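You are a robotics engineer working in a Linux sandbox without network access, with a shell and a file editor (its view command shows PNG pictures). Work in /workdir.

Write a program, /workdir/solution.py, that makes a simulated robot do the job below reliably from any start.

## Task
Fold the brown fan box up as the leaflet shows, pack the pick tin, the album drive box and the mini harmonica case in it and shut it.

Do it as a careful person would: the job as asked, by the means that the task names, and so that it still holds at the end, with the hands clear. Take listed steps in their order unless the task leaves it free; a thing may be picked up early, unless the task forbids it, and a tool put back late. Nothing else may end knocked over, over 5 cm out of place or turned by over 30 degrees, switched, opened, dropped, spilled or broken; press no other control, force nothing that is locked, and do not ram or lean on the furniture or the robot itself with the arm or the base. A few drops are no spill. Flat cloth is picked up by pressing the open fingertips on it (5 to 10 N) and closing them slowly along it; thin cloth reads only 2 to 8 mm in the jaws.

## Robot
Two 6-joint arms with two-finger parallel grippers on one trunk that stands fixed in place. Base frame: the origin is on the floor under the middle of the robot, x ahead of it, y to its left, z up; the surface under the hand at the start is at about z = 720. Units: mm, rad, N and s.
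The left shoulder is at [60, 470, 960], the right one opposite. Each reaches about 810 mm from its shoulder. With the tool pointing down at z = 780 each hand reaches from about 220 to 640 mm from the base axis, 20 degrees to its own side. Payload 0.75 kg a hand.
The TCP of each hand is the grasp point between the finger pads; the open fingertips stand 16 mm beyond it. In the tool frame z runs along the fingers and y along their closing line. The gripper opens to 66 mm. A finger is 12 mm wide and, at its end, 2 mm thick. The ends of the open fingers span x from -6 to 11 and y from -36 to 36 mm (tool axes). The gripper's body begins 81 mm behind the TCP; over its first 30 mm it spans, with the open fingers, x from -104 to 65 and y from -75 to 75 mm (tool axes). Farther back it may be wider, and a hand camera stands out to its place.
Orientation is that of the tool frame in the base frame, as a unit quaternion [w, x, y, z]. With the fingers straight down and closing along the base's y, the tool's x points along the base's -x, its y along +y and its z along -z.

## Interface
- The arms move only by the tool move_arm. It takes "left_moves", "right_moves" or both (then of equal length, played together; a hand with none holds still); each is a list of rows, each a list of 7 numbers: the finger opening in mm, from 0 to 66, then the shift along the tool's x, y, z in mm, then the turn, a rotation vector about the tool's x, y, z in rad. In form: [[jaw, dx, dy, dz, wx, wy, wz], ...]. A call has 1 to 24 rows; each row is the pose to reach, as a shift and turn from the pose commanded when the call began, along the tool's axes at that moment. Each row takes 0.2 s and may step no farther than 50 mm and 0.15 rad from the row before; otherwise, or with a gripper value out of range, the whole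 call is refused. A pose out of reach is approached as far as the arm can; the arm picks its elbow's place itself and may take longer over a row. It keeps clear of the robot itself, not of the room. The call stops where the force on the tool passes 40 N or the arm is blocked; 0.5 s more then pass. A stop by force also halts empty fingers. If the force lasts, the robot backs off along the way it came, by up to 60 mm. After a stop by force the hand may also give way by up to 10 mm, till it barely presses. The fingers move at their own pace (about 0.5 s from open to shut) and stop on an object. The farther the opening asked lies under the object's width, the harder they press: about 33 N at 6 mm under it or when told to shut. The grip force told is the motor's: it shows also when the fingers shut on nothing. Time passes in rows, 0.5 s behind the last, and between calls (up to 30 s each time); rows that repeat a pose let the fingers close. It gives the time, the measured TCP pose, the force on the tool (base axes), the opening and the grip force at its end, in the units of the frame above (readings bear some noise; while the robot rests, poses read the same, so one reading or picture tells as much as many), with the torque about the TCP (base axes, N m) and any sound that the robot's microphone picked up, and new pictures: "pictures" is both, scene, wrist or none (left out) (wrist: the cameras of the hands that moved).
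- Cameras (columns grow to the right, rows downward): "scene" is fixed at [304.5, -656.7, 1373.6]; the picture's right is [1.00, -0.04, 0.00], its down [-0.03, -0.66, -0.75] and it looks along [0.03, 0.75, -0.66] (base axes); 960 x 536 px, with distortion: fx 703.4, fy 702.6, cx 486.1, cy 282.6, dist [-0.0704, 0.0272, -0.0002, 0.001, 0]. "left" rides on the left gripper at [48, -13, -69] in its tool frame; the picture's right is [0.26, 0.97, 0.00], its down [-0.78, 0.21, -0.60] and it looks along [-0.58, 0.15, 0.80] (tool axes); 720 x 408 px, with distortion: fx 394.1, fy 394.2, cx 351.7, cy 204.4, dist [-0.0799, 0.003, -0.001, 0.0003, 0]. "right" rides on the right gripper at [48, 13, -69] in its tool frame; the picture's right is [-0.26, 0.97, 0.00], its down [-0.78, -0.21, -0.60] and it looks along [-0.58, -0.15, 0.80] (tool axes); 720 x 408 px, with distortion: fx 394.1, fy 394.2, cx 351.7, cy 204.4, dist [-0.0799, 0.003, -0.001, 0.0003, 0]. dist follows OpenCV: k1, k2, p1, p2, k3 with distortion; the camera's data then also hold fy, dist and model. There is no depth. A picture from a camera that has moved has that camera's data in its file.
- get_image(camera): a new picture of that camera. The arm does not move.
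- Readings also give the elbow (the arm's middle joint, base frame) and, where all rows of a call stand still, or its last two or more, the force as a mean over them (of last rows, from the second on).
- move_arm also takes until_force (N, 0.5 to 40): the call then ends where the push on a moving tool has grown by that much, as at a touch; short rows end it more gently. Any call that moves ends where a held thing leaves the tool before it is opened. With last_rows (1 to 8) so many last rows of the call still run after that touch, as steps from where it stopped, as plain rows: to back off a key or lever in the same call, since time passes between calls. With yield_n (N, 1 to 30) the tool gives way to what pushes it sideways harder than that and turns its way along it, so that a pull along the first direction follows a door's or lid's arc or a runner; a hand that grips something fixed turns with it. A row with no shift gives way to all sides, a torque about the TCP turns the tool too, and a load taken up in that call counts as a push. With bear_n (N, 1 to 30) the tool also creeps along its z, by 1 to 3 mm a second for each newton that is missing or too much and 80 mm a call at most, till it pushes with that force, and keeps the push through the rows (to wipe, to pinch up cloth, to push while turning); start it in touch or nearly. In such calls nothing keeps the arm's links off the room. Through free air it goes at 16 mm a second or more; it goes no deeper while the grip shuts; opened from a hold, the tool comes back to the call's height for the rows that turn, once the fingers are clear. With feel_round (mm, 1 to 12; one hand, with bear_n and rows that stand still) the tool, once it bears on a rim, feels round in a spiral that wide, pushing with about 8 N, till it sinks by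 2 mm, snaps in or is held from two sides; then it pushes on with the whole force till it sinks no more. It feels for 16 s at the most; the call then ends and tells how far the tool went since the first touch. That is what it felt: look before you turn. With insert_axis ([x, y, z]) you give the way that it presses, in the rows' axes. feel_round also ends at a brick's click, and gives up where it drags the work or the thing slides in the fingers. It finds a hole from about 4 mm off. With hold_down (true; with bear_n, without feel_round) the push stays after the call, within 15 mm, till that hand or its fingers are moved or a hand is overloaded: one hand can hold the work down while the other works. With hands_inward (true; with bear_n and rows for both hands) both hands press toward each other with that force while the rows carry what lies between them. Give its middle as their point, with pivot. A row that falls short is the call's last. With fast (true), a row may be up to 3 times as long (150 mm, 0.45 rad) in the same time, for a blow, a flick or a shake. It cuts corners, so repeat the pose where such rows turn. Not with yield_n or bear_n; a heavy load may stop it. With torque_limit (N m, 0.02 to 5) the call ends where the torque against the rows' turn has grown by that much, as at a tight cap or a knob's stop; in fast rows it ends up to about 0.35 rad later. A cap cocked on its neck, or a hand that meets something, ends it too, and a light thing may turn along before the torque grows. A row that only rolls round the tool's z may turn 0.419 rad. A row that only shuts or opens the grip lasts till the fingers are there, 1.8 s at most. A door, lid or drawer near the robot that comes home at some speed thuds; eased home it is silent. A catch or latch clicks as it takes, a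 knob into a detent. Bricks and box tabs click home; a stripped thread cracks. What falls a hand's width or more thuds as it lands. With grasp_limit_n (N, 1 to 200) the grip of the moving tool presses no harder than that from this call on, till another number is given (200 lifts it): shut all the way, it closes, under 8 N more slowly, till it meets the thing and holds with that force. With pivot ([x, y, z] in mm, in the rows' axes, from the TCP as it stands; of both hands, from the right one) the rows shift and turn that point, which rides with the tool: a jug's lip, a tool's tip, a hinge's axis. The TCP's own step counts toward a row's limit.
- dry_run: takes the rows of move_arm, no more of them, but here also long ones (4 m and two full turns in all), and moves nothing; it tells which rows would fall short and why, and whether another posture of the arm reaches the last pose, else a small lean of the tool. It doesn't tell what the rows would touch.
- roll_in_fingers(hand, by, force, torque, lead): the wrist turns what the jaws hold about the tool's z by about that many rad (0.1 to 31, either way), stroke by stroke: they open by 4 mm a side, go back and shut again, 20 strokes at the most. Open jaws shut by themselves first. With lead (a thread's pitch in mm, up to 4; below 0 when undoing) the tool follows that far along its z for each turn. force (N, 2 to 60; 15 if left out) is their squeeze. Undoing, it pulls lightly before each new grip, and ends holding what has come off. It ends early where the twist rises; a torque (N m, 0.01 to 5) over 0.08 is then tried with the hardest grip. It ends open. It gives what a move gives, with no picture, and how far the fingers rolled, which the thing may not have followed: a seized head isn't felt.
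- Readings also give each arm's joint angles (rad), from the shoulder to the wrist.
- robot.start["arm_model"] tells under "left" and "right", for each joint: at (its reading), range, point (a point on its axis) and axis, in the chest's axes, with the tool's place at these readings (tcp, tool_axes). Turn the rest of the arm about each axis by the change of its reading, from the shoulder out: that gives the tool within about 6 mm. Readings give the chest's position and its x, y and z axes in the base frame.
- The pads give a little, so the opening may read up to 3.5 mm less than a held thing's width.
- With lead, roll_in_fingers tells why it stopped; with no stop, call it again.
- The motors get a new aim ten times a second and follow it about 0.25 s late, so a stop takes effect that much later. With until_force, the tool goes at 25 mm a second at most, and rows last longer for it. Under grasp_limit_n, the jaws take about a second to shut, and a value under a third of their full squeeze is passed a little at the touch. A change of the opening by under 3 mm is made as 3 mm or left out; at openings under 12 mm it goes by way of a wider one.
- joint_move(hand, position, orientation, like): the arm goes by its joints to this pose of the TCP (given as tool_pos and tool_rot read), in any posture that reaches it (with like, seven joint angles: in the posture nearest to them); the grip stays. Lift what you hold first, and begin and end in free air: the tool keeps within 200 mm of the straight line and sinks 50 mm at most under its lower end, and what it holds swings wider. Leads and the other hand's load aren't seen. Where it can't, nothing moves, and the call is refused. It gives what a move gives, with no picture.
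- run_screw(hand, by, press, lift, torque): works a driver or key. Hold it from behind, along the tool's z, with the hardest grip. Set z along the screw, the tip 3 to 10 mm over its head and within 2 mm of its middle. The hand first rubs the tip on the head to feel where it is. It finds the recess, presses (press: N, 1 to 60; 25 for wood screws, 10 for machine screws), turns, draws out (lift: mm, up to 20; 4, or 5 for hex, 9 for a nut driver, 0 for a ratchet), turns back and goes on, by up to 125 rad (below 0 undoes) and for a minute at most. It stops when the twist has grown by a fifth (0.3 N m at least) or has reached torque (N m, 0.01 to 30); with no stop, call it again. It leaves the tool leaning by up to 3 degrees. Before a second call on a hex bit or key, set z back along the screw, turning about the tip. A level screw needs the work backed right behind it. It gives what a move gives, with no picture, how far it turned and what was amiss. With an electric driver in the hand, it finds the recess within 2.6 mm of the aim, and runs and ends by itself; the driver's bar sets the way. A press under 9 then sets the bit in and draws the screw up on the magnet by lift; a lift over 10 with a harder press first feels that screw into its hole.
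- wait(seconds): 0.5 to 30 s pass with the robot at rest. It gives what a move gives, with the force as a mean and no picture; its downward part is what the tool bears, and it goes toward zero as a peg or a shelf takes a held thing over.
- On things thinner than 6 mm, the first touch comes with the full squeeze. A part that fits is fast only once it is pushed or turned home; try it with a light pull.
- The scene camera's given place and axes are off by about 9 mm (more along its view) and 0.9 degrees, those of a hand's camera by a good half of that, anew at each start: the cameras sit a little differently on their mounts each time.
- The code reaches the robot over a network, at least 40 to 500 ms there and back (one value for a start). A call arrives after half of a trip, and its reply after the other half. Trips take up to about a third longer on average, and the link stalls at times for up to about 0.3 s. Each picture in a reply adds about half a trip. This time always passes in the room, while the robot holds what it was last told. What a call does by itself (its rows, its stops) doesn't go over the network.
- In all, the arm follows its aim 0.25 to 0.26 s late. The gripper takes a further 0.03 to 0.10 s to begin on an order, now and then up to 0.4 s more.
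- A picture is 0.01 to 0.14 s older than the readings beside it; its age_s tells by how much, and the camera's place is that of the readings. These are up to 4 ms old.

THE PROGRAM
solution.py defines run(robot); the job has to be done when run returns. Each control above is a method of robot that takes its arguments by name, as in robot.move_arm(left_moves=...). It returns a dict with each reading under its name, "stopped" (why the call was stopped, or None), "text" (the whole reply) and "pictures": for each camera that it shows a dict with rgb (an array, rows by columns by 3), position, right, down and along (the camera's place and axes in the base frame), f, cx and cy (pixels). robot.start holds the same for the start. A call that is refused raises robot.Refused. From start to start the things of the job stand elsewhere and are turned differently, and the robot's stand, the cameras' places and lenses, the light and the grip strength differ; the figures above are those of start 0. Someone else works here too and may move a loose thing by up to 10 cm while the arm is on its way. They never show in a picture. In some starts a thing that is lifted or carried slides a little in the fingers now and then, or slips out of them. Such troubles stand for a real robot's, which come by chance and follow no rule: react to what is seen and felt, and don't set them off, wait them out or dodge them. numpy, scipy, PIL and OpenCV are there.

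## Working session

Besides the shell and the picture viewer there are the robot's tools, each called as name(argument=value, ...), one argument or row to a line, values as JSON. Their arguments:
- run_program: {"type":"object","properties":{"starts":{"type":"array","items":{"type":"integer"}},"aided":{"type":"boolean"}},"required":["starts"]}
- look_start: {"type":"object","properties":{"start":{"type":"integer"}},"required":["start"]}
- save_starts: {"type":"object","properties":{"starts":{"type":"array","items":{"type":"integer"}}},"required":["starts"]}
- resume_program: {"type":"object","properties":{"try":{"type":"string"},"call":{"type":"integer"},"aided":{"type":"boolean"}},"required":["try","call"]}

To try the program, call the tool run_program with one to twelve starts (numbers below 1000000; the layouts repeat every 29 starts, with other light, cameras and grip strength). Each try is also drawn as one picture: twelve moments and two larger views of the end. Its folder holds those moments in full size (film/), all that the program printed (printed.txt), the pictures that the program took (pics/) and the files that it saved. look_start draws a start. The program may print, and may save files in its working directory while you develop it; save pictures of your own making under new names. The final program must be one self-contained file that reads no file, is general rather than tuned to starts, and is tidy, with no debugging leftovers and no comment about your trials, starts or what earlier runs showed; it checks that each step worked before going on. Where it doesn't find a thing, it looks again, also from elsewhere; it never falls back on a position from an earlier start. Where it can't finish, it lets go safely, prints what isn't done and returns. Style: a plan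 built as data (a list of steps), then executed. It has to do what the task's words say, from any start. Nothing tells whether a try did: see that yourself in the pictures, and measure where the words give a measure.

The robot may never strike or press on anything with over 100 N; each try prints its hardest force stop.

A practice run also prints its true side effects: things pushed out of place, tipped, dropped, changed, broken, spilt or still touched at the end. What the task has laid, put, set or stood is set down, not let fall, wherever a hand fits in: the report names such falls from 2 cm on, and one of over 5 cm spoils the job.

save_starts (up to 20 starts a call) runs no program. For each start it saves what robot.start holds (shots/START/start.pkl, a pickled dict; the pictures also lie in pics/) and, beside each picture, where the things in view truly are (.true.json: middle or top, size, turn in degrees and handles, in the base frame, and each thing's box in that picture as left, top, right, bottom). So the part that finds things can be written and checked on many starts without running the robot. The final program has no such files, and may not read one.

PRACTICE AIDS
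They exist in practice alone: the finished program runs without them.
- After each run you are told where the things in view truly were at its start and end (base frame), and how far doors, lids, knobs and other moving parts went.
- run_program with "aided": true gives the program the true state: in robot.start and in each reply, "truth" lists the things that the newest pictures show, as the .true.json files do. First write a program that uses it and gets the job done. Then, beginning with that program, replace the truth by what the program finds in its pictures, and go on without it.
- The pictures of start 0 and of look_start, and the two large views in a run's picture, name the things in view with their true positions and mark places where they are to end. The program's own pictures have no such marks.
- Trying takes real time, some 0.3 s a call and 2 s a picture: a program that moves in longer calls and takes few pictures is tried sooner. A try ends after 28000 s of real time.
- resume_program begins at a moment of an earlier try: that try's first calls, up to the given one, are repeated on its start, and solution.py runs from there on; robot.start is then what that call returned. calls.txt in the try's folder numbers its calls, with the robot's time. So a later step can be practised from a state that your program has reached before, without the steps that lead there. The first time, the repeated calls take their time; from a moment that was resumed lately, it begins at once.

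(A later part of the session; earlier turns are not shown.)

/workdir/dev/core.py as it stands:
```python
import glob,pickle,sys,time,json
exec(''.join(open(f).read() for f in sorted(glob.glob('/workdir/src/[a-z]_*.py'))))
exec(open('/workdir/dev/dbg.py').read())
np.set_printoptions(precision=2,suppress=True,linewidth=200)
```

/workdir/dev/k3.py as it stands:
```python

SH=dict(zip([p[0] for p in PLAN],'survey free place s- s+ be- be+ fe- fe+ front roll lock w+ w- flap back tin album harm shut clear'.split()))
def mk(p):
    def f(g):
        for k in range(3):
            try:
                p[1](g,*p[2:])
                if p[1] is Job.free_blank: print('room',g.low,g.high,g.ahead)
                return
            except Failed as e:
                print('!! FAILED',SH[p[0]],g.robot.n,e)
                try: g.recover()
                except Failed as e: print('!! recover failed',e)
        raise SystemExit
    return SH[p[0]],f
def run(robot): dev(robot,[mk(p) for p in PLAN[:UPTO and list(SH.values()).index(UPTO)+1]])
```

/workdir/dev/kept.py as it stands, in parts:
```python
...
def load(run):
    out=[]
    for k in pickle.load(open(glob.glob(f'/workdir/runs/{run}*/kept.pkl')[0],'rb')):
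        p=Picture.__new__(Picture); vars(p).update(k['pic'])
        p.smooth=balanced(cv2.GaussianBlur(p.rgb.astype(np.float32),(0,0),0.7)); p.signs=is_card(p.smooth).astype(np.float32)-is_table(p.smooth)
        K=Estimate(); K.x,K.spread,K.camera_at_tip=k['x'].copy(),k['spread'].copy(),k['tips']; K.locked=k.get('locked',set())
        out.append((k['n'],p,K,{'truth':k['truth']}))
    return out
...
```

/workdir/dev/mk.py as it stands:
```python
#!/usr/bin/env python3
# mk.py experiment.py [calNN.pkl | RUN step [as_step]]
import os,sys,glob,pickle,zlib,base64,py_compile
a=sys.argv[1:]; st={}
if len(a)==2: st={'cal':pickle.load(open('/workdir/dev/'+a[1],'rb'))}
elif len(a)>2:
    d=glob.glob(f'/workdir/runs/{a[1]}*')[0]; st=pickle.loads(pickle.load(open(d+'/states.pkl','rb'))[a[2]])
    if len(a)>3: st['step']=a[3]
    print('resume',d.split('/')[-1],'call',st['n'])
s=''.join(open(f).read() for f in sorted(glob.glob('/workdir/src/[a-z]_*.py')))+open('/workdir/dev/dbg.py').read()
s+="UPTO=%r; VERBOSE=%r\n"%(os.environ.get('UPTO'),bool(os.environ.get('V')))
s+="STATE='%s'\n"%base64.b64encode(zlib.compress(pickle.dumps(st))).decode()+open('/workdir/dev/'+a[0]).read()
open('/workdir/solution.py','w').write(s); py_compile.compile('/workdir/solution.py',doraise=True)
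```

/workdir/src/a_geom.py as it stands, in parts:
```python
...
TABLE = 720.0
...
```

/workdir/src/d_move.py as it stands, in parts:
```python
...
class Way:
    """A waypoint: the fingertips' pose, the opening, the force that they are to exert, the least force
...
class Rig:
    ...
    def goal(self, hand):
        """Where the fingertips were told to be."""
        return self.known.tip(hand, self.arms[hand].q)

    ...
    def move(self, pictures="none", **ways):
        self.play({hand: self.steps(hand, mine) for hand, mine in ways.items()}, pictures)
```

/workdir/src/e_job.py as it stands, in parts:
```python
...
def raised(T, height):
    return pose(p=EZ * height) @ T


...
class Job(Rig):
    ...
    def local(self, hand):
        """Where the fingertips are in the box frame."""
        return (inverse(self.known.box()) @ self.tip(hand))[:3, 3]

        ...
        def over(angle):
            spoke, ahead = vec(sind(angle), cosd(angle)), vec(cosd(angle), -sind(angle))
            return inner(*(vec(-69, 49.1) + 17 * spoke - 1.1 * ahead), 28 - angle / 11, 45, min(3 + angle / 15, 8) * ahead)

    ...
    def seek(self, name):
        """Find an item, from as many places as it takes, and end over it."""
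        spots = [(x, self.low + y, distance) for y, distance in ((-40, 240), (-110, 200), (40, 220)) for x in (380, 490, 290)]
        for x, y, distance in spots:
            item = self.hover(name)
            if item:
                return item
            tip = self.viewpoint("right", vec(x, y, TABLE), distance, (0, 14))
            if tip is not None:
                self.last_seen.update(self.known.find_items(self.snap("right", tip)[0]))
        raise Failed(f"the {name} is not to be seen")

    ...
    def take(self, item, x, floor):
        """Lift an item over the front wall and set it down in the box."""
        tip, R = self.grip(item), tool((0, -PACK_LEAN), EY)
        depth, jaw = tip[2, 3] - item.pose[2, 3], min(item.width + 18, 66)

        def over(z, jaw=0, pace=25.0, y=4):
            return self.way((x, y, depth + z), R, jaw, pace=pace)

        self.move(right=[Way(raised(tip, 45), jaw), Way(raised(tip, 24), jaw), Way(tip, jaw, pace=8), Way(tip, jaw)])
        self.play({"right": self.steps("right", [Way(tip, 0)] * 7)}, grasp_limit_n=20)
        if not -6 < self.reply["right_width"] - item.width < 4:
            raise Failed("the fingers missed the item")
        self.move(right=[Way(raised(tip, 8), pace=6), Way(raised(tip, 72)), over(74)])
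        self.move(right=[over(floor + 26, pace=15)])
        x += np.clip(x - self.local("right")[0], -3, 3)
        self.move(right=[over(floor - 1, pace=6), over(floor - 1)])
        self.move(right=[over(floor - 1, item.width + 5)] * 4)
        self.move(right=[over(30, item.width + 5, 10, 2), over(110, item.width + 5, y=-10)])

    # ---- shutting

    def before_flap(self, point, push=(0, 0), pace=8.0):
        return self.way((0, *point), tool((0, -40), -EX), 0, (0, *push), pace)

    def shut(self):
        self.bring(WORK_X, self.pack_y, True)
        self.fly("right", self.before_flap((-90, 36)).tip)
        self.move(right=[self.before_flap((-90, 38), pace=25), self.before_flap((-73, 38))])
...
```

resume_program(
  try="082_start13",
  call=27,
  aided=true,
)

```text
start 13: the program ran to its end; ended at 88 s after 11 calls; force stops 0; side effects: none; picture: runs/083_start13/film.png
truly, at the start (base frame, mm): brown fan box middle [396.0, 299.0, 722.0], turned 179.0 degrees; pick tin middle [416.0, -125.0, 732.0], turned -74.0 degrees; brown fan box inside top [396.0, 297.0, 723.0], turned 179.0 degrees; album drive box middle [486.0, -99.0, 733.0], turned -69.0 degrees; mini harmonica case middle [551.0, -75.0, 734.0], turned -65.0 degrees; brown fan box back wall middle [395.0, 205.0, 722.0], turned to 0.2 degrees (shut 90.0, open 0.0); brown fan box right back ear middle [285.0, 208.0, 722.0], turned to 0.2 degrees (shut 90.0, open 0.0); brown fan box lid middle [394.0, 117.0, 721.0], turned to 0.0 degrees (shut 90.0, open 0.0); brown fan box right side middle [286.0, 300.0, 722.0], turned to -0.0 degrees (shut 90.0, open 0.0); brown fan box right lid wing middle [294.0, 116.0, 722.0], turned to 0.0 degrees (shut 90.0, open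 0.0); brown fan box left back ear middle [505.0, 204.0, 722.0], turned to 0.2 degrees (shut 90.0, open 0.0); brown fan box left lid wing middle [494.0, 113.0, 721.0], turned to 0.0 degrees (shut 90.0, open 0.0); brown fan box left side middle [507.0, 297.0, 722.0], turned to -0.0 degrees (shut 90.0, open 0.0); brown fan box front wall middle [398.0, 392.0, 722.0], turned to 0.3 degrees (shut 90.0, open 0.0); brown fan box lid flap middle [392.0, 34.0, 721.0], turned to 0.0 degrees (shut 90.0, open 0.0); brown fan box right front ear middle [287.0, 395.0, 722.0], turned to -0.0 degrees (shut 90.0, open 0.0)
truly, at the end (base frame, mm): brown fan box middle [402.0, 294.0, 722.0], turned 176.0 degrees; brown fan box inside top [402.0, 292.0, 723.0], turned 176.0 degrees; album drive box middle [486.0, -99.0, 733.0], turned -69.0 degrees; mini harmonica case middle [551.0, -75.0, 734.0], turned -65.0 degrees; brown fan box lid middle [391.0, 113.0, 722.0], turned to 0.1 degrees (shut 90.0, open 0.0); brown fan box right lid wing middle [291.0, 116.0, 722.0], turned to 0.6 degrees (shut 90.0, open 0.0); brown fan box back wall middle [396.0, 201.0, 722.0], turned to -0.1 degrees (shut 90.0, open 0.0); brown fan box right back ear middle [286.0, 208.0, 722.0], turned to 1.3 degrees (shut 90.0, open 0.0); tour t-shirt middle [368.0, 579.0, 749.0], its own corners (two of the hem, then the upper outer ends) [[358.0, 478.0, 722.0], [351.0, 580.0, 722.0], [478.0, 584.0, 721.0], [303.0, 520.0, 722.0]], the middle of its top edge [440.0, 669.0, 726.0], 18% lying open; brown fan box inner wall middle [411.0, 441.0, 722.0], turned to 0.3 degrees (shut 90.0, open 0.0); brown fan box lid flap middle [386.0, 30.0, 722.0], turned to 0.4 degrees (shut 90.0, open 0.0); brown fan box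 right front ear middle [298.0, 395.0, 722.0], turned to 0.0 degrees (shut 90.0, open 0.0); brown fan box wall top middle [410.0, 414.0, 722.0], turned to 0.4 degrees (shut 90.0, open 0.0); brown fan box front wall middle [408.0, 387.0, 722.0], turned to 0.5 degrees (shut 90.0, open 0.0); brown fan box left lid wing middle [491.0, 104.0, 722.0], turned to 0.1 degrees (shut 90.0, open 0.0); brown fan box right side middle [292.0, 301.0, 722.0], turned to 0.0 degrees (shut 90.0, open 0.0)
truly, parts that move: brown fan box back wall turns from 90 (shut) to 0 (open) degrees: 0.2 at the start, -0.2 to 0.2 on the way, -0.1 at the end; brown fan box right back ear turns from 90 (shut) to 0 (open) degrees: 0.2 at the start, 0.2 to 1.3 on the way, 1.3 at the end; brown fan box lid turns from 90 (shut) to 0 (open) degrees: 0 at the start, 0 to 0.3 on the way, 0.1 at the end; brown fan box right side turns from 90 (shut) to 0 (open) degrees: -0 at the start, -0 to -0 on the way, 0 at the end; brown fan box right lid wing turns from 90 (shut) to 0 (open) degrees: 0 at the start, 0 to 0.7 on the way, 0.6 at the end; brown fan box left back ear turns from 90 (shut) to 0 (open) degrees: 0.2 at the start, 0.2 to 1.3 on the way, 1.3 at the end; brown fan box left lid wing turns from 90 (shut) to 0 (open) degrees: 0 at the start, 0 to 0.1 on the way, 0.1 at the end; brown fan box left side turns from 90 (shut) to 0 (open) degrees: -0 at the start, -0 to -0 on the way, 0 at the end
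== free @ 27
28 l [ -5  90 121] e[1 1 1] F[ 0  0 -4] w66 |  
31 r [ 54 149  -6] e[  6   7 -11] F[ -4 -12  18] w0 |  
33 l [  63 -177    6] e[ 3  0 -2] F[2 0 4] w6 |  tou->[367 560 753] y0 
34 l [  60 -208   19] e[-1 30 -4] F[-4 -1 -6] w6 | be+=1 tou->[369 579 753] y0 box[-8  4] -2 
35 l [  60 -232   22] e[-1  5 -1] F[-5 -2 -5] w6 |  tou->[372 594 752] y0 box[-9  4] -3 
36 l [  60 -237   23] e[0 0 0] F[4 1 1] w6 |  tou->[370 598 752] y0 box[-8  4] -2 
37 l [  60 -182  144] e[0 0 1] F[-1  0 -6] w50 | be-=1 tou->[368 579 749] y0 box[-8  4] -2 
38 r [ 49 142 117] e[ 1  0 -3] F[-1 -3 -3] w0 |  box[-8  3] -2 
== end @ 38
be+=1 be-=1
```

```bash
cd /workdir; cat dev/lb.py; grep -n "==\|!!" runs/072_start28/full.txt | cut -c1-200; awk '/== w-/,/== flap/' runs/072_start28/full.txt | cut -c1-200
```

```text
from core import *
run=sys.argv[1]; a=int(sys.argv[2]); b=int(sys.argv[3]) if len(sys.argv)>3 else 9999; seen={}
for l in pickle.load(open(glob.glob(f'/workdir/runs/{run}*/log.pkl')[0],'rb')):
    r=l['r']; an=angles(r); ch=' '.join(f'{SHORT[n]}={v:.0f}' for n,v in an.items() if abs(v-seen.get(n,0))>1.2); seen.update(an)
    if not a<=l['n']<=b: continue
    K=Estimate(); K.x,K.camera_at_tip=l['known']; s=f"{l['n']} {l['name'][:4]}"; B=inverse(K.box())
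    for h in l['hs'][:int(sys.argv[4]) if len(sys.argv)>4 else 1]:
        p=(B@K.tip(h,read_joints(r,h)))[:3,3]; g=(B@K.tip(h,l['arms'][h]['q']))[:3,3]
        R=(B@K.tip(h,read_joints(r,h)))[:3,:3]; s+=f" tilt{np.degrees(np.arcsin(R[2,1])):.1f}"
        s+=f" | {h[0]} {p.round(1)} e{(p-g).round().astype(int)} F{np.round(B[:3,:3]@r[h+'_ft_force']).astype(int)} w{r[h+'_width']:.0f}"
    print(s,ch,(r.get('stopped') or '')[:40])
1:== survey @ 0
13:== free @ 27
24:== place @ 56
27:== s- @ 68
39:== s+ @ 93
51:== be- @ 113
56:== be+ @ 120
61:== fe- @ 127
68:== fe+ @ 142
76:== front @ 164
84:== roll @ 175
98:== lock @ 202
101:== w+ @ 207
116:== w- @ 253
120:!! FAILED w- 272 the arm was stopped: stopped in row 6 (left hand): the force on the tool passed its limit at 42 N (the readings are from after the stop); the commanded pose is now the measured on
124:!! FAILED w- 287 the arm was stopped: stopped in row 7 (left hand): the force on the tool passed its limit at 43 N (the readings are from after the stop); the commanded pose is now the measured on
135:== flap @ 319
142:== back @ 329
149:== tin @ 357
157:== album @ 384
164:== harm @ 397
171:== shut @ 410
183:== clear @ 431
184:== end @ 435
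== w- @ 253
   see l274/0/2   off[2.5 0.2] 0.3
   see l109/0/0   off[2.2 1.3] 0.5
272 l [-93 199   4] e[-4  1 -1] F[1 0 1] w66 |  stopped in row 6 (left hand): the force on the tool passed its limit at 42 N (the readings are from after the stop); the commanded pose is now the measu
!! FAILED w- 272 the arm was stopped: stopped in row 6 (left hand): the force on the tool passed its limit at 42 N (the readings are from after the stop); the commanded pose is now the measured one
   see r186/0/2   off[3.8 1.3] 0.3 top=84±1(87) be-=84±2(87)
   see l109/0/0   off[2.7 1.5] 0.4 be-=84±2(87) top=84±1(87)
287 l [-92 200   4] e[-3  2 -1] F[-5  2  9] w66 |  stopped in row 7 (left hand): the force on the tool passed its limit at 43 N (the readings are from after the stop); the commanded pose is now the me
!! FAILED w- 287 the arm was stopped: stopped in row 7 (left hand): the force on the tool passed its limit at 43 N (the readings are from after the stop); the commanded pose is now the measured one
   see r175/0/2   off[3.4 1.6] 0.2 top=84±1(87) be-=83±2(87)
   see l109/0/1   off[2.4 1.7] 0.7 be-=83±2(87) top=84±1(87)
303 l [-74 208  29] e[ 3 10 -5] F[-13   4   1] w66 | w-=38 box[-15  -4] -5 
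304 l [-98 199  15] e[-1  1 -2] F[ 1 -1  1] w66 | w-=14 box[-15  -4] -5 
306 l [-45 200  32] e[ 4  2 -1] F[-7  3  5] w66 | w-=92 box[-15  -4] -5 
307 l [-24 200  23] e[ 4  2 -1] F[-7  1  6] w66 | w-=140 box[-15  -4] -5 
308 l [-19 204  15] e[ 5  6 -5] F[-6  1  6] w66 | w-=161 box[-15  -4] -5 
309 l [-18 204  10] e[ 5  6 -5] F[-3  2  7] w66 | w-=172 box[-15  -4] -5 
316 l [-73 198  56] e[1 0 1] F[ 5 -5 -4] w66 | w-=102 box[-15  -4] -5 
   see l75/0/13   off[4.3 2.3] 0.4 be-=83±2(87) top=84±1(87)
== flap @ 319
```

```bash
cd /workdir/dev; python lb.py 072_start28 262 305 2 | cut -c1-200; grep -h "room" ../runs/072_start28/full.txt; python - <<'E'
import pickle
st=pickle.loads(pickle.load(open('/workdir/runs/072_start28/states.pkl','rb'))['flap']); print(st['known']['x'][:3])
E
```

```text
262 join tilt1.5 | r [ -32.8 -422.7  322.4] e[ 0 -1  2] F[6 1 1] w31  
263 join tilt0.0 | l [ 21.1   7.9 227.6] e[-1  0 -1] F[-6  7 -1] w66  
264 move tilt-0.0 | l [ 21.3   7.7 228. ] e[-1  0 -1] F[-5  7  0] w66  
265 join tilt-1.1 | l [-33.8 395.  320.2] e[ 0 -1  2] F[ 7 -2  0] w66  
266 join tilt33.7 | r [-18.7 138.9 119.7] e[-4  1  0] F[ -6 -11   2] w31  
267 move tilt33.2 | r [-21.  137.1   1.9] e[-6 -1 -2] F[ 4  6 15] w0  
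268 join tilt0.2 | l [ 15.9 251.6 167.4] e[-1  1 -2] F[1 0 3] w66  
269 move tilt0.2 | l [ 16.1 251.3 166.7] e[ 0  1 -2] F[1 0 3] w66  
270 join tilt-5.1 | l [-93.3 198.  122.4] e[0 0 2] F[ 5 -4 -1] w66  
271 move tilt-4.8 | l [-95.1 199.1   4.2] e[-1  1 -1] F[-1  3  9] w66 tilt33.1 | r [-20.1 136.3   1. ] e[-6 -2 -3] F[ 3  7 16] w0  
272 move tilt-4.2 | l [-93.4 199.3   3.9] e[-4  1 -1] F[1 0 1] w66 tilt32.6 | r [-22.2 135.7   1.6] e[-8 -2 -2] F[5 8 1] w0  stopped in row 6 (left hand): the force 
273 join tilt32.6 | r [-22.2 135.7   1.7] e[0 0 0] F[1 3 0] w0  
274 move tilt32.4 | r [-41.9  60.2 118.1] e[-1  0 -2] F[ 5  8 -4] w0  
275 join tilt1.8 | r [ -42.1 -418.6  322.4] e[1 1 3] F[7 1 1] w0  
276 join tilt-4.3 | l [-93.6 199.4   3.8] e[-1  1  0] F[0 0 0] w66  
277 move tilt-4.6 | l [-101.3  242.5  121.1] e[ 1 -2  1] F[ 5 -3 -4] w66  
278 join tilt-1.0 | l [-32.6 396.1 319.7] e[0 0 1] F[ 1  0 -4] w66  
279 join tilt0.1 | r [ 23.6  20.6 227.9] e[-2  1  0] F[-7 -9 -1] w0  
280 move tilt-0.0 | r [ 25.   21.8 228.7] e[0 2 1] F[-2 -3  0] w66  
281 join tilt33.8 | r [-16.2 137.3 119.9] e[-1 -1  0] F[-2  0  2] w66  
282 move tilt33.4 | r [-17.4 136.2   1.9] e[-2 -2 -2] F[ 7 12 14] w0  
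283 join tilt-0.1 | l [ 16.  251.2 167.7] e[ 0  1 -1] F[0 1 3] w66  
284 move tilt0.1 | l [ 15.9 250.9 167. ] e[-1  0 -2] F[0 0 2] w66  
285 join tilt-5.0 | l [-93.4 197.4 121.5] e[ 0 -1  2] F[ 4 -5 -3] w66  
286 move tilt-4.6 | l [-95.3 199.9   3.8] e[-2  2 -1] F[-3  4 11] w66 tilt33.3 | r [-15.5 136.5   2.1] e[-3 -2 -2] F[ 5  9 15] w0  
287 move tilt-4.5 | l [-92.3 199.6   4.2] e[-3  2 -1] F[-5  2  9] w66 tilt32.8 | r [-19.1 135.9   1.5] e[-6 -3 -3] F[ 6  7 -1] w0  stopped in row 7 (left hand): the force 
288 join tilt32.7 | r [-19.1 136.    1.9] e[0 0 0] F[-2 -3  1] w0  
289 move tilt32.9 | r [-39.1  60.3 120. ] e[-1  0  0] F[ 6  9 -4] w0  
290 join tilt1.7 | r [ -42.3 -416.3  322. ] e[0 1 2] F[5 2 2] w0  
291 join tilt-4.7 | l [-93.5 199.4   4.1] e[-1  0  0] F[ 2 -3 -2] w66  
292 move tilt-5.3 | l [-102.1  245.4  120.6] e[ 1 -1  1] F[ 4 -3 -4] w66  
293 join tilt-0.9 | l [-27.5 397.7 320.1] e[ 0 -1  2] F[ 1  0 -4] w66  
294 join tilt0.2 | r [ 23.8  20.7 227.7] e[-2  1  0] F[-8 -8 -1] w0  
295 move tilt-0.1 | r [ 23.5  22.1 229.5] e[-2  2  2] F[-8 -9 -3] w66  
296 join tilt32.0 | r [-15.1 138.5 122. ] e[0 0 2] F[-6 -8  2] w66  
297 move tilt31.0 | r [-17.4 135.5   1. ] e[-2 -3 -3] F[-2 -2 16] w0  
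298 join tilt0.3 | l [ 15.3 251.3 166.8] e[-1  1 -2] F[1 1 3] w66  
299 move tilt0.3 | l [ 15.1 250.1 166.9] e[-1  0 -2] F[2 0 3] w66  
300 join tilt-4.8 | l [-93.9 198.1 120.8] e[0 0 1] F[ 5 -5 -2] w66  
301 move tilt-4.3 | l [-95.6 199.    3.3] e[-2  1 -1] F[ 0 -1  5] w66 tilt30.9 | r [-15.8 135.7   1. ] e[-3 -3 -3] F[ 1  2 16] w0  
302 move tilt-4.5 | l [-89.4 200.6   4. ] e[ 0  3 -1] F[-15  -1   9] w66 tilt30.8 | r [-17.7 134.9   1.4] e[-5 -4 -3] F[13  4 18] w0  
303 move tilt-5.7 | l [-74.2 207.5  29.3] e[ 3 10 -5] F[-13   4   1] w66 tilt30.7 | r [-17.4 134.7   1.2] e[-4 -4 -3] F[10  2 17] w0 w-=38 
304 move tilt-4.9 | l [-98.4 199.1  14.5] e[-1  1 -2] F[ 1 -1  1] w66 tilt30.7 | r [-17.2 134.7   0.2] e[-4 -4 -4] F[ -5 -10  24] w0 w-=14 
305 move tilt-4.5 | l [-97.7 199.6   4.4] e[-2  2 -2] F[-4  3  3] w66 tilt30.7 | r [-17.2 134.7   0.2] e[-4 -4 -4] F[ -5 -10  24] w0  
room -69.0 453.0 633.0
[ 3.70779644e+02  8.05075386e+00 -6.13145791e-02]
```

```bash
cd /workdir; python - <<'E'
s=open('src/e_job.py').read()
old=s[s.index("        self.move(right=[Way(raised(tip, 8), pace=6), Way(raised(tip, 72)), over(74)])"):s.index("    # ---- shutting")]
new='''        try:
            self.move(right=[Way(raised(tip, 8), pace=6), Way(raised(tip, 72)), over(74)])
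            self.move(right=[over(floor + 26, pace=15)])
            x += np.clip(x - self.local("right")[0], -3, 3)
            self.move(right=[over(floor - 1, pace=6), over(floor - 1)])
        except Failed:
            if self.reply["right_width"] > item.width - 6:
                above = raised(self.goal("right"), TABLE + 90 - self.goal("right")[2, 3])
                self.move(right=[Way(above), Way(raised(tip, 72)), Way(raised(tip, 20)), Way(tip, pace=6)])
            raise
        self.move(right=[over(floor - 1, item.width + 5)] * 4)
        self.move(right=[over(30, item.width + 5, 10, 2), over(110, item.width + 5, y=-10)])

'''
s=s.replace(old,new)
s=s.replace("for x in (380, 490, 290)]","for x in (380, 490, 290, 560)]")
open('src/e_job.py','w').write(s)
E
python dev/mk.py k3.py; cp -r src keep/src_$(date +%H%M)
```

```text
(no output)
```

run_program(
  starts=[42,46,55,32,40,44],
  aided=true,
)

```text
start 42: the program ran to its end; ended at 272 s after 146 calls; force stops 1, the hardest at 40 N; side effects: none; picture: runs/084_start42/film.png
truly, at the start (base frame, mm): brown fan box middle [396.0, 299.0, 722.0], turned 179.0 degrees; pick tin middle [416.0, -125.0, 732.0], turned -74.0 degrees; brown fan box inside top [396.0, 297.0, 723.0], turned 179.0 degrees; album drive box middle [486.0, -99.0, 733.0], turned -69.0 degrees; mini harmonica case middle [551.0, -75.0, 734.0], turned -65.0 degrees; brown fan box lid flap middle [392.0, 34.0, 721.0], turned to 0.0 degrees (shut 90.0, open 0.0); merchandise tray middle [484.0, -100.0, 725.0], turned -70.0 degrees; brown fan box back wall middle [395.0, 205.0, 722.0], turned to 0.2 degrees (shut 90.0, open 0.0); brown fan box lid middle [394.0, 117.0, 721.0], turned to 0.0 degrees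 (shut 90.0, open 0.0); brown fan box right lid wing middle [294.0, 116.0, 722.0], turned to 0.0 degrees (shut 90.0, open 0.0); brown fan box left back ear middle [505.0, 204.0, 722.0], turned to 0.2 degrees (shut 90.0, open 0.0); brown fan box right back ear middle [285.0, 208.0, 722.0], turned to 0.2 degrees (shut 90.0, open 0.0); brown fan box left side middle [507.0, 297.0, 722.0], turned to -0.0 degrees (shut 90.0, open 0.0); brown fan box right side middle [286.0, 300.0, 722.0], turned to -0.0 degrees (shut 90.0, open 0.0); brown fan box left lid wing middle [494.0, 113.0, 721.0], turned to 0.0 degrees (shut 90.0, open 0.0); brown fan box front wall middle [398.0, 392.0, 722.0], turned to 0.3 degrees (shut 90.0, open 0.0)
truly, at the end (base frame, mm): brown fan box middle [415.0, 164.0, 721.0], turned 0.0 degrees; pick tin middle [416.0, -125.0, 732.0], turned -74.0 degrees; brown fan box inside top [415.0, 165.0, 723.0], turned 0.0 degrees; album drive box middle [486.0, -99.0, 733.0], turned -69.0 degrees; mini harmonica case middle [551.0, -75.0, 734.0], turned -65.0 degrees; brown fan box right side middle [525.0, 164.0, 722.0], turned to 0.1 degrees (shut 90.0, open 0.0); brown fan box front wall middle [415.0, 70.0, 722.0], turned to 0.1 degrees (shut 90.0, open 0.0); brown fan box back wall middle [414.0, 257.0, 722.0], turned to 0.0 degrees (shut 90.0, open 0.0); brown fan box wall top middle [415.0, 43.0, 722.0], turned to -0.1 degrees (shut 90.0, open 0.0); brown fan box right front ear middle [525.0, 69.0, 722.0], turned to 0.1 degrees (shut 90.0, open 0.0); brown fan box right back ear middle [525.0, 256.0, 722.0], turned to 0.3 degrees (shut 90.0, open 0.0); brown fan box left side middle [304.0, 163.0, 722.0], turned to 0.1 degrees (shut 90.0, open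 0.0); brown fan box inner wall middle [415.0, 16.0, 722.0], turned to 0.1 degrees (shut 90.0, open 0.0); brown fan box left front ear middle [304.0, 69.0, 722.0], turned to 0.4 degrees (shut 90.0, open 0.0); brown fan box left back ear middle [304.0, 256.0, 722.0], turned to 0.6 degrees (shut 90.0, open 0.0); folded tour t-shirt middle [431.0, -341.0, 772.0], turned -90.0 degrees
truly, parts that move: brown fan box lid flap turns from 90 (shut) to 0 (open) degrees: 0 at the start, 0 to 0.7 on the way, 0 at the end; brown fan box back wall turns from 90 (shut) to 0 (open) degrees: 0.2 at the start, -0.1 to 0.2 on the way, 0 at the end; brown fan box lid turns from 90 (shut) to 0 (open) degrees: 0 at the start, -0.1 to 0.2 on the way, -0 at the end; brown fan box right lid wing turns from 90 (shut) to 0 (open) degrees: 0 at the start, 0 to 1.1 on the way, 1.1 at the end; brown fan box left back ear turns from 90 (shut) to 0 (open) degrees: 0.2 at the start, 0.2 to 0.9 on the way, 0.6 at the end; brown fan box right back ear turns from 90 (shut) to 0 (open) degrees: 0.2 at the start, 0 to 1.2 on the way, 0.3 at the end; brown fan box left side turns from 90 (shut) to 0 (open) degrees: -0 at the start, -0 to 0.2 on the way, 0.1 at the end; brown fan box right side turns from 90 (shut) to 0 (open) degrees: -0 at the start, -0 to 0.2 on the way, 0.1 at the end
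room -33.0 465.0 606.0
!! FAILED place 70 the arm was stopped: out of reach
82 l [88 -9  1] e[31 24 -2] F[-3 -1 -1] w0 r [-44 120   4] e[-23 -11  -2] F[-2  4  2] w0 |  box[-20  14] -22 stopped in row 11 (left hand): the force on the tool passed i
!! FAILED place 82 the arm was stopped: stopped in row 11 (left hand): the force on the tool passed its limit at 40 N (the readings are from after the stop); the commande
!! FAILED s- 128 the right hand cannot reach the box where it lies
!! FAILED s- 134 the right hand cannot reach the box where it lies
!! FAILED s- 140 the right hand cannot reach the box where it lies
!! gave up
top=0

start 46: the program ran to its end; ended at 580 s after 278 calls; force stops 1, the hardest at 40 N; side effects: none; picture: runs/084_start46/film.png
truly, at the start (base frame, mm): brown fan box middle [441.0, 89.0, 722.0], turned 8.0 degrees; pick tin middle [438.0, -224.0, 732.0], turned 85.0 degrees; brown fan box inside top [441.0, 90.0, 723.0], turned 8.0 degrees; album drive box middle [364.0, -223.0, 733.0], turned 89.0 degrees; mini harmonica case middle [294.0, -222.0, 734.0], turned 94.0 degrees; folded tour t-shirt middle [431.0, -441.0, 772.0], turned -90.0 degrees; brown fan box left side middle [332.0, 72.0, 722.0], turned to 0.0 degrees (shut 90.0, open 0.0); merchandise tray middle [366.0, -223.0, 725.0], turned 89.0 degrees; brown fan box left front ear middle [346.0, -21.0, 722.0], turned to -0.0 degrees (shut 90.0, open 0.0); folded tour t-shirt middle [427.0, -439.0, 751.0], turned -89.0 degrees; brown fan box left back ear middle [318.0, 164.0, 721.0], turned to 0.0 degrees (shut 90.0, open 0.0); folded tour t-shirt middle [427.0, -445.0, 730.0], turned -91.0 degrees; brown fan box front wall middle [455.0,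 -4.0, 722.0], turned to -0.0 degrees (shut 90.0, open 0.0); brown fan box back wall middle [428.0, 181.0, 722.0], turned to 0.2 degrees (shut 90.0, open 0.0); brown fan box wall top middle [459.0, -31.0, 722.0], turned to -0.0 degrees (shut 90.0, open 0.0); brown fan box left lid wing middle [315.0, 256.0, 722.0], turned to -0.0 degrees (shut 90.0, open 0.0)
truly, at the end (base frame, mm): brown fan box middle [354.0, 31.0, 721.0], turned 0.0 degrees; pick tin middle [438.0, -224.0, 732.0], turned 85.0 degrees; brown fan box inside top [354.0, 32.0, 723.0], turned 0.0 degrees; album drive box middle [364.0, -223.0, 733.0], turned 89.0 degrees; mini harmonica case middle [294.0, -222.0, 734.0], turned 94.0 degrees; brown fan box right side middle [440.0, 31.0, 746.0], turned to 90.7 degrees (shut 90.0, open 0.0); brown fan box right back ear middle [413.0, 99.0, 745.0], turned to 85.1 degrees (shut 90.0, open 0.0); brown fan box right front ear middle [411.0, -36.0, 745.0], turned to 88.3 degrees (shut 90.0, open 0.0); brown fan box left back ear middle [295.0, 96.0, 745.0], turned to 90.7 degrees (shut 90.0, open 0.0); brown fan box inner wall middle [355.0, -84.0, 761.0], turned to 50.0 degrees (shut 90.0, open 0.0); brown fan box left side middle [268.0, 30.0, 746.0], turned to 91.4 degrees (shut 90.0, open 0.0); brown fan box left front ear middle [298.0, -34.0, 745.0], turned to 93.2 degrees (shut 90.0, open 0.0); brown fan box back wall middle [354.0, 124.0, 721.0], turned to 0.0 degrees (shut 90.0, open 0.0); brown fan box front wall middle [355.0, -62.0, 727.0], turned to 13.1 degrees (shut 90.0, open 0.0); brown fan box wall top middle [355.0, -87.0, 735.0], turned to 39.0 degrees (shut 90.0, open 0.0); brown fan box lid middle [353.0, 212.0, 722.0], turned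 to -0.0 degrees (shut 90.0, open 0.0)
truly, parts that move: brown fan box left side turns from 90 (shut) to 0 (open) degrees: 0 at the start, 0 to 160.9 on the way, 91.4 at the end; brown fan box left front ear turns from 90 (shut) to 0 (open) degrees: -0 at the start, -78.9 to 165.9 on the way, 93.2 at the end; brown fan box left back ear turns from 90 (shut) to 0 (open) degrees: 0 at the start, -78.9 to 162.5 on the way, 90.7 at the end; brown fan box front wall turns from 90 (shut) to 0 (open) degrees: -0 at the start, -0.2 to 88 on the way, 13.1 at the end; brown fan box back wall turns from 90 (shut) to 0 (open) degrees: 0.2 at the start, -0.1 to 0.6 on the way, 0 at the end; brown fan box wall top turns from 90 (shut) to 0 (open) degrees: -0 at the start, -0.1 to 85.3 on the way, 39 at the end; brown fan box left lid wing turns from 90 (shut) to 0 (open) degrees: -0 at the start, -0 to 0.2 on the way, 0.2 at the end; brown fan box lid flap turns from 90 (shut) to 0 (open) degrees: 0 at the start, 0 to 0.2 on the way, -0 at the end
room -171.0 363.0 660.0
208 r [-15 -68  12] e[-15  -3 -54] F[-5 -6 -1] w38 | inner=104 front=79 top=23 box[ -5 -12] 1 tilt 1 stopped in row 6 (right hand): the force on the tool passed its limit
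!! FAILED roll 208 the arm was stopped: stopped in row 6 (right hand): the force on the tool passed its limit at 40 N (the readings are from after the stop); the commande
!! FAILED roll 238 the front stands at 16 degrees
!! FAILED roll 271 the front stands at 16 degrees
!! gave up
s-=92 be-=91 fe-=93 s+=91 fe+=88 be+=86 inner=49 top=39 front=13

start 55: the program ran to its end; ended at 993 s after 479 calls; force stops 1, the hardest at 40 N; side effects: none; picture: runs/084_start55/film.png
truly, at the start (base frame, mm): brown fan box middle [368.0, 176.0, 722.0], turned -153.0 degrees; pick tin middle [517.0, -233.0, 732.0], turned 79.0 degrees; brown fan box inside top [369.0, 175.0, 723.0], turned -153.0 degrees; album drive box middle [444.0, -225.0, 733.0], turned 84.0 degrees; mini harmonica case middle [374.0, -217.0, 734.0], turned 88.0 degrees; brown fan box right side middle [270.0, 125.0, 722.0], turned to -0.0 degrees (shut 90.0, open 0.0); brown fan box right back ear middle [313.0, 43.0, 722.0], turned to 0.2 degrees (shut 90.0, open 0.0); merchandise tray middle [446.0, -225.0, 725.0], turned 83.0 degrees; brown fan box back wall middle [411.0, 94.0, 722.0], turned to 0.2 degrees (shut 90.0, open 0.0); brown fan box right lid wing middle [364.0, -33.0, 722.0], turned to -0.0 degrees (shut 90.0, open 0.0); brown fan box lid flap middle [490.0, -59.0, 722.0], turned to -0.0 degrees (shut 90.0, open 0.0); brown fan box lid middle [451.0, 16.0, 722.0], turned to 0.1 degrees (shut 90.0, open 0.0); brown fan box front wall middle [325.0, 259.0, 722.0], turned to 0.2 degrees (shut 90.0, open 0.0); brown fan box wall top middle [312.0, 283.0, 723.0], turned to 0.0 degrees (shut 90.0, open 0.0); brown fan box left side middle [466.0, 227.0, 722.0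], turned to -0.0 degrees (shut 90.0, open 0.0); brown fan box left back ear middle [509.0, 145.0, 722.0], turned to 0.2 degrees (shut 90.0, open 0.0)
truly, at the end (base frame, mm): folded tour t-shirt middle [431.0, -441.0, 772.0], turned -90.0 degrees; tour t-shirt middle [366.0, 479.0, 749.0], its own corners (two of the hem, then the upper outer ends) [[361.0, 374.0, 722.0], [347.0, 480.0, 722.0], [474.0, 481.0, 721.0], [298.0, 410.0, 721.0]], the middle of its top edge [439.0, 560.0, 725.0], 18% lying open; folded tour t-shirt middle [427.0, -439.0, 751.0], turned -89.0 degrees; folded tour t-shirt middle [427.0, -445.0, 730.0], turned -91.0 degrees; merchandise tray middle [446.0, -225.0, 725.0], turned 83.0 degrees; brown fan box wall top middle [358.0, -123.0, 770.0], turned to 84.9 degrees (shut 90.0, open 0.0); brown fan box front wall middle [358.0, -126.0, 746.0], turned to 89.4 degrees (shut 90.0, open 0.0); brown fan box inner wall middle [358.0, -119.0, 746.0], turned to 94.3 degrees (shut 90.0, open 0.0); brown fan box lid flap middle [358.0, -114.0, 749.0], turned to 86.6 degrees (shut 90.0, open 0.0)
truly, parts that move: brown fan box right side turns from 90 (shut) to 0 (open) degrees: -0 at the start, -0 to 160.8 on the way, 90.1 at the end; brown fan box right back ear turns from 90 (shut) to 0 (open) degrees: 0.2 at the start, -78.5 to 152.9 on the way, 89.4 at the end; brown fan box back wall turns from 90 (shut) to 0 (open) degrees: 0.2 at the start, -0.8 to 90.5 on the way, 87.5 at the end; brown fan box right lid wing turns from 90 (shut) to 0 (open) degrees: -0 at the start, -0.1 to 172 on the way, 101.8 at the end; brown fan box lid flap turns from 90 (shut) to 0 (open) degrees: -0 at the start, -0 to 128.6 on the way, 86.6 at the end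; brown fan box lid turns from 90 (shut) to 0 (open) degrees: 0.1 at the start, -0.2 to 93 on the way, 93 at the end; brown fan box front wall turns from 90 (shut) to 0 (open) degrees: 0.2 at the start, -0.2 to 90.4 on the way, 89.4 at the end; brown fan box wall top turns from 90 (shut) to 0 (open) degrees: 0 at the start, -0.2 to 95.9 on the way, 84.9 at the end
room -168.0 357.0 600.0
!! FAILED w- 304 the wing- stands at 69 degrees
334 l [-83 204   3] e[ 6  6 -1] F[1 2 2] w66 |  box[-20   0] -7 stopped in row 7 (left hand): the force on the tool passed its limit at 40 N (the readings are from after 
!! FAILED w- 334 the arm was stopped: stopped in row 7 (left hand): the force on the tool passed its limit at 40 N (the readings are from after the stop); the commanded p
== end @ 479
s-=90 be-=90 fe-=90 s+=90 fe+=90 be+=90 inner=95 top=84 front=90 w+=102 w-=102 flap=87 lid=93 back=87

start 32: the program ran to its end; ended at 776 s after 403 calls; force stops 1, the hardest at 40 N; side effects: none; picture: runs/084_start32/film.png
truly, at the start (base frame, mm): brown fan box middle [376.0, 259.0, 721.0], turned -165.0 degrees; pick tin middle [326.0, -153.0, 732.0], turned -94.0 degrees; album drive box middle [400.0, -153.0, 733.0], turned -90.0 degrees; mini harmonica case middle [470.0, -153.0, 734.0], turned -86.0 degrees; brown fan box left side middle [483.0, 288.0, 721.0], turned to 0.0 degrees (shut 90.0, open 0.0); brown fan box left front ear middle [458.0, 380.0, 721.0], turned to -0.0 degrees (shut 90.0, open 0.0); brown fan box left back ear middle [507.0, 199.0, 721.0], turned to 0.0 degrees (shut 90.0, open 0.0); brown fan box front wall middle [352.0, 349.0, 721.0], turned to -0.0 degrees (shut 90.0, open 0.0); brown fan box wall top middle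 [345.0, 375.0, 721.0], turned to -0.0 degrees (shut 90.0, open 0.0); brown fan box back wall middle [401.0, 169.0, 721.0], turned to -0.0 degrees (shut 90.0, open 0.0); merchandise tray middle [398.0, -153.0, 725.0], turned -90.0 degrees; brown fan box inner wall middle [337.0, 401.0, 721.0], turned to 0.0 degrees (shut 90.0, open 0.0); box leaflet middle [713.0, 197.0, 853.0], turned -75.0 degrees; brown fan box lid flap middle [446.0, 4.0, 721.0], turned to 0.0 degrees (shut 90.0, open 0.0); brown fan box right lid wing middle [329.0, 55.0, 721.0], turned to 0.0 degrees (shut 90.0, open 0.0); brown fan box left lid wing middle [521.0, 108.0, 721.0], turned to 0.0 degrees (shut 90.0, open 0.0)
truly, at the end (base frame, mm): brown fan box middle [357.0, -23.0, 721.0], turned 0.0 degrees; pick tin middle [404.0, -13.0, 731.0], turned -88.0 degrees; brown fan box inside top [357.0, -21.0, 723.0], turned 0.0 degrees; album drive box middle [360.0, -16.0, 732.0], turned -87.0 degrees; folded tour t-shirt middle [431.0, -341.0, 772.0], turned -90.0 degrees; folded tour t-shirt middle [427.0, -339.0, 751.0], turned -89.0 degrees; tour t-shirt middle [370.0, 562.0, 757.0], its own corners (two of the hem, then the upper outer ends) [[360.0, 478.0, 722.0], [343.0, 570.0, 722.0], [471.0, 579.0, 721.0], [295.0, 505.0, 721.0]], the middle of its top edge [439.0, 650.0, 727.0], 17% lying open; folded tour t-shirt middle [427.0, -345.0, 730.0], turned -91.0 degrees; merchandise tray middle [398.0, -153.0, 725.0], turned -90.0 degrees; brown fan box wall top middle [358.0, -89.0, 770.0], turned to 83.2 degrees (shut 90.0, open 0.0); brown fan box front wall middle [358.0, -92.0, 746.0], turned to 89.4 degrees (shut 90.0, open 0.0)
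truly, parts that move: brown fan box left side turns from 90 (shut) to 0 (open) degrees: 0 at the start, 0 to 161.1 on the way, 91.2 at the end; brown fan box left front ear turns from 90 (shut) to 0 (open) degrees: -0 at the start, -78.8 to 164.7 on the way, 89.6 at the end; brown fan box left back ear turns from 90 (shut) to 0 (open) degrees: 0 at the start, -78.9 to 158.3 on the way, 89.5 at the end; brown fan box front wall turns from 90 (shut) to 0 (open) degrees: -0 at the start, -0.2 to 90.5 on the way, 89.4 at the end; brown fan box wall top turns from 90 (shut) to 0 (open) degrees: -0 at the start, -0 to 98.7 on the way, 83.2 at the end; brown fan box back wall turns from 90 (shut) to 0 (open) degrees: -0 at the start, -0.8 to 90.5 on the way, 87.4 at the end; brown fan box inner wall turns from 90 (shut) to 0 (open) degrees: 0 at the start, 0 to 109.4 on the way, 95.9 at the end; brown fan box lid flap turns from 90 (shut) to 0 (open) degrees: 0 at the start, 0 to 127.7 on the way, 86.7 at the end
room -96.0 453.0 567.0
117 l [103  14   3] e[ 1  2 -4] F[2 0 0] w65 |  stopped in row 4 (right hand): the force on the tool passed its limit at 40 N (the readings are from after the stop); the 
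!! FAILED s+ 117 the arm was stopped: stopped in row 4 (right hand): the force on the tool passed its limit at 40 N (the readings are from after the stop); the commanded 
229 r [ -2 -53  18] e[-2 -1 -4] F[-3 -5  0] w36 | inner=37 top=99 front=90 fe+=90 stopped in row 8 (right hand): the held thing left the tool; the commanded pose is now t
== end @ 403
s-=92 be-=90 fe-=90 s+=90 fe+=90 be+=89 inner=97 top=83 front=90 w+=103 w-=102 flap=87 lid=93 back=87

start 40: the program ran to its end; ended at 935 s after 464 calls; force stops 1, the hardest at 40 N; side effects: none; picture: runs/084_start40/film.png
truly, at the start (base frame, mm): brown fan box middle [324.0, 214.0, 721.0], turned 179.0 degrees; pick tin middle [276.0, -153.0, 732.0], turned -94.0 degrees; brown fan box inside top [324.0, 212.0, 723.0], turned 179.0 degrees; album drive box middle [350.0, -153.0, 733.0], turned -90.0 degrees; mini harmonica case middle [420.0, -153.0, 734.0], turned -86.0 degrees; brown fan box back wall middle [322.0, 120.0, 721.0], turned to -0.0 degrees (shut 90.0, open 0.0); merchandise tray middle [348.0, -153.0, 725.0], turned -90.0 degrees; brown fan box lid middle [321.0, 32.0, 721.0], turned to -0.0 degrees (shut 90.0, open 0.0); brown fan box left back ear middle [433.0, 119.0, 721.0], turned to 0.0 degrees (shut 90.0, open 0.0); brown fan box right back ear middle [212.0, 122.0, 721.0], turned to 0.0 degrees (shut 90.0, open 0.0); brown fan box lid flap middle [320.0, -51.0, 721.0], turned to 0.0 degrees (shut 90.0, open 0.0); brown fan box left lid wing middle [421.0, 28.0, 721.0], turned to 0.0 degrees (shut 90.0, open 0.0); brown fan box left side middle [434.0, 212.0, 721.0], turned to 0.0 degrees (shut 90.0, open 0.0); brown fan box right lid wing middle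 [221.0, 31.0, 721.0], turned to 0.0 degrees (shut 90.0, open 0.0); folded tour t-shirt middle [381.0, -341.0, 772.0], turned -90.0 degrees; brown fan box right side middle [213.0, 215.0, 721.0], turned to 0.0 degrees (shut 90.0, open 0.0)
truly, at the end (base frame, mm): brown fan box middle [354.0, -17.0, 721.0], turned -2.0 degrees; pick tin middle [400.0, -12.0, 731.0], turned -90.0 degrees; brown fan box inside top [355.0, -15.0, 723.0], turned -2.0 degrees; album drive box middle [355.0, -5.0, 732.0], turned -86.0 degrees; folded tour t-shirt middle [381.0, -341.0, 772.0], turned -90.0 degrees; tour t-shirt middle [320.0, 562.0, 757.0], its own corners (two of the hem, then the upper outer ends) [[310.0, 478.0, 722.0], [293.0, 570.0, 722.0], [421.0, 579.0, 721.0], [245.0, 505.0, 721.0]], the middle of its top edge [389.0, 650.0, 727.0], 17% lying open; folded tour t-shirt middle [377.0, -345.0, 730.0], turned -91.0 degrees; merchandise tray middle [348.0, -153.0, 725.0], turned -90.0 degrees; brown fan box wall top middle [352.0, -83.0, 770.0], turned to 86.3 degrees (shut 90.0, open 0.0)
truly, parts that move: brown fan box back wall turns from 90 (shut) to 0 (open) degrees: -0 at the start, -0.8 to 90.5 on the way, 87.4 at the end; brown fan box lid turns from 90 (shut) to 0 (open) degrees: -0 at the start, -0.2 to 92.3 on the way, 92.3 at the end; brown fan box left back ear turns from 90 (shut) to 0 (open) degrees: 0 at the start, -75.8 to 158 on the way, 89.4 at the end; brown fan box right back ear turns from 90 (shut) to 0 (open) degrees: 0 at the start, -78.9 to 157.1 on the way, 89.5 at the end; brown fan box lid flap turns from 90 (shut) to 0 (open) degrees: 0 at the start, -0.6 to 125.6 on the way, 86.1 at the end; brown fan box left lid wing turns from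 90 (shut) to 0 (open) degrees: 0 at the start, 0 to 172 on the way, 101.6 at the end; brown fan box left side turns from 90 (shut) to 0 (open) degrees: 0 at the start, 0 to 160 on the way, 89.9 at the end; brown fan box right lid wing turns from 90 (shut) to 0 (open) degrees: 0 at the start, 0 to 172 on the way, 102.4 at the end
room -99.0 453.0 501.0
56 l [-14 -88   2] e[ 54 -23  -1] F[-3  0  0] w0 r [-108   84    9] e[-31 -39   4] F[0 6 4] w0 |  box[-44  10] -19 stopped in row 15 (left hand): the force on the tool pa
!! FAILED place 56 the arm was stopped: stopped in row 15 (left hand): the force on the tool passed its limit at 40 N (the readings are from after the stop); the commande
!! FAILED place 79 the arm was stopped: out of reach
280 r [ -2 -60   6] e[-2  2 -1] F[-1 -1  1] w21 | inner=90 top=76 stopped in row 4 (right hand): the held thing left the tool; the commanded pose is now the measured one
== end @ 464
be+=90 s-=90 fe-=90 be-=90 s+=92 fe+=90 inner=94 top=86 front=90 w+=103 w-=102 flap=86 lid=92 back=87

start 44: the program ran to its end; ended at 843 s after 425 calls; force stops 0; side effects: none; picture: runs/084_start44/film.png
truly, at the start (base frame, mm): brown fan box middle [394.0, 245.0, 721.0], turned -38.0 degrees; pick tin middle [294.0, -181.0, 732.0], turned -101.0 degrees; brown fan box inside top [395.0, 246.0, 723.0], turned -38.0 degrees; album drive box middle [368.0, -189.0, 733.0], turned -96.0 degrees; mini harmonica case middle [437.0, -197.0, 734.0], turned -92.0 degrees; brown fan box front wall middle [336.0, 172.0, 721.0], turned to -0.0 degrees (shut 90.0, open 0.0); brown fan box wall top middle [319.0, 150.0, 721.0], turned to -0.0 degrees (shut 90.0, open 0.0); brown fan box inner wall middle [303.0, 129.0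, 721.0], turned to 0.0 degrees (shut 90.0, open 0.0); brown fan box right front ear middle [422.0, 102.0, 721.0], turned to -0.0 degrees (shut 90.0, open 0.0); brown fan box right side middle [481.0, 176.0, 721.0], turned to 0.0 degrees (shut 90.0, open 0.0); brown fan box left front ear middle [249.0, 239.0, 721.0], turned to -0.0 degrees (shut 90.0, open 0.0); brown fan box left side middle [308.0, 314.0, 721.0], turned to 0.0 degrees (shut 90.0, open 0.0); merchandise tray middle [366.0, -189.0, 725.0], turned -97.0 degrees; brown fan box back wall middle [452.0, 318.0, 721.0], turned to -0.0 degrees (shut 90.0, open 0.0); brown fan box right back ear middle [539.0, 249.0, 721.0], turned to 0.0 degrees (shut 90.0, open 0.0); brown fan box left back ear middle [366.0, 386.0, 721.0], turned to 0.0 degrees (shut 90.0, open 0.0)
truly, at the end (base frame, mm): brown fan box middle [368.0, -24.0, 722.0], turned -8.0 degrees; pick tin middle [294.0, -181.0, 732.0], turned -101.0 degrees; brown fan box inside top [368.0, -22.0, 723.0], turned -8.0 degrees; album drive box middle [368.0, -189.0, 733.0], turned -96.0 degrees; mini harmonica case middle [437.0, -197.0, 734.0], turned -92.0 degrees; brown fan box wall top middle [358.0, -89.0, 770.0], turned to 86.2 degrees (shut 90.0, open 0.0); brown fan box right side middle [453.0, -36.0, 746.0], turned to 91.1 degrees (shut 90.0, open 0.0); brown fan box inner wall middle [359.0, -85.0, 746.0], turned to 92.9 degrees (shut 90.0, open 0.0); brown fan box right back ear middle [436.0, 34.0, 745.0], turned to 86.2 degrees (shut 90.0, open 0.0); brown fan box front wall middle [358.0, -92.0, 746.0], turned to 89.4 degrees (shut 90.0, open 0.0); brown fan box left back ear middle [319.0, 50.0, 745.0], turned to 89.3 degrees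 (shut 90.0, open 0.0); brown fan box left side middle [282.0, -11.0, 746.0], turned to 91.3 degrees (shut 90.0, open 0.0); brown fan box back wall middle [381.0, 69.0, 722.0], turned to -0.0 degrees (shut 90.0, open 0.0); brown fan box right lid wing middle [471.0, 147.0, 739.0], turned to 102.7 degrees (shut 90.0, open 0.0); merchandise tray middle [366.0, -189.0, 725.0], turned -97.0 degrees; brown fan box lid middle [394.0, 156.0, 721.0], turned to 0.0 degrees (shut 90.0, open 0.0)
truly, parts that move: brown fan box front wall turns from 90 (shut) to 0 (open) degrees: -0 at the start, -0.2 to 90.4 on the way, 89.4 at the end; brown fan box wall top turns from 90 (shut) to 0 (open) degrees: -0 at the start, -0.3 to 98.6 on the way, 86.2 at the end; brown fan box inner wall turns from 90 (shut) to 0 (open) degrees: 0 at the start, 0 to 109.8 on the way, 92.9 at the end; brown fan box right front ear turns from 90 (shut) to 0 (open) degrees: -0 at the start, -78 to 160.9 on the way, 89.6 at the end; brown fan box right side turns from 90 (shut) to 0 (open) degrees: 0 at the start, 0 to 160.7 on the way, 91.1 at the end; brown fan box left front ear turns from 90 (shut) to 0 (open) degrees: -0 at the start, -76.3 to 165.6 on the way, 89.6 at the end; brown fan box left side turns from 90 (shut) to 0 (open) degrees: 0 at the start, 0 to 160.1 on the way, 91.3 at the end; brown fan box back wall turns from 90 (shut) to 0 (open) degrees: -0 at the start, -1.1 to 0.2 on the way, -0 at the end
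room -123.0 405.0 600.0
!! FAILED w- 320 the wing- stands at 69 degrees
!! FAILED w- 369 the wing- stands at 69 degrees
!! FAILED w- 418 the wing- stands at 66 degrees
!! gave up
s-=92 fe-=90 be-=90 s+=92 be+=87 fe+=90 inner=93 top=86 front=90 w+=103 lid=0 w-=-0
```

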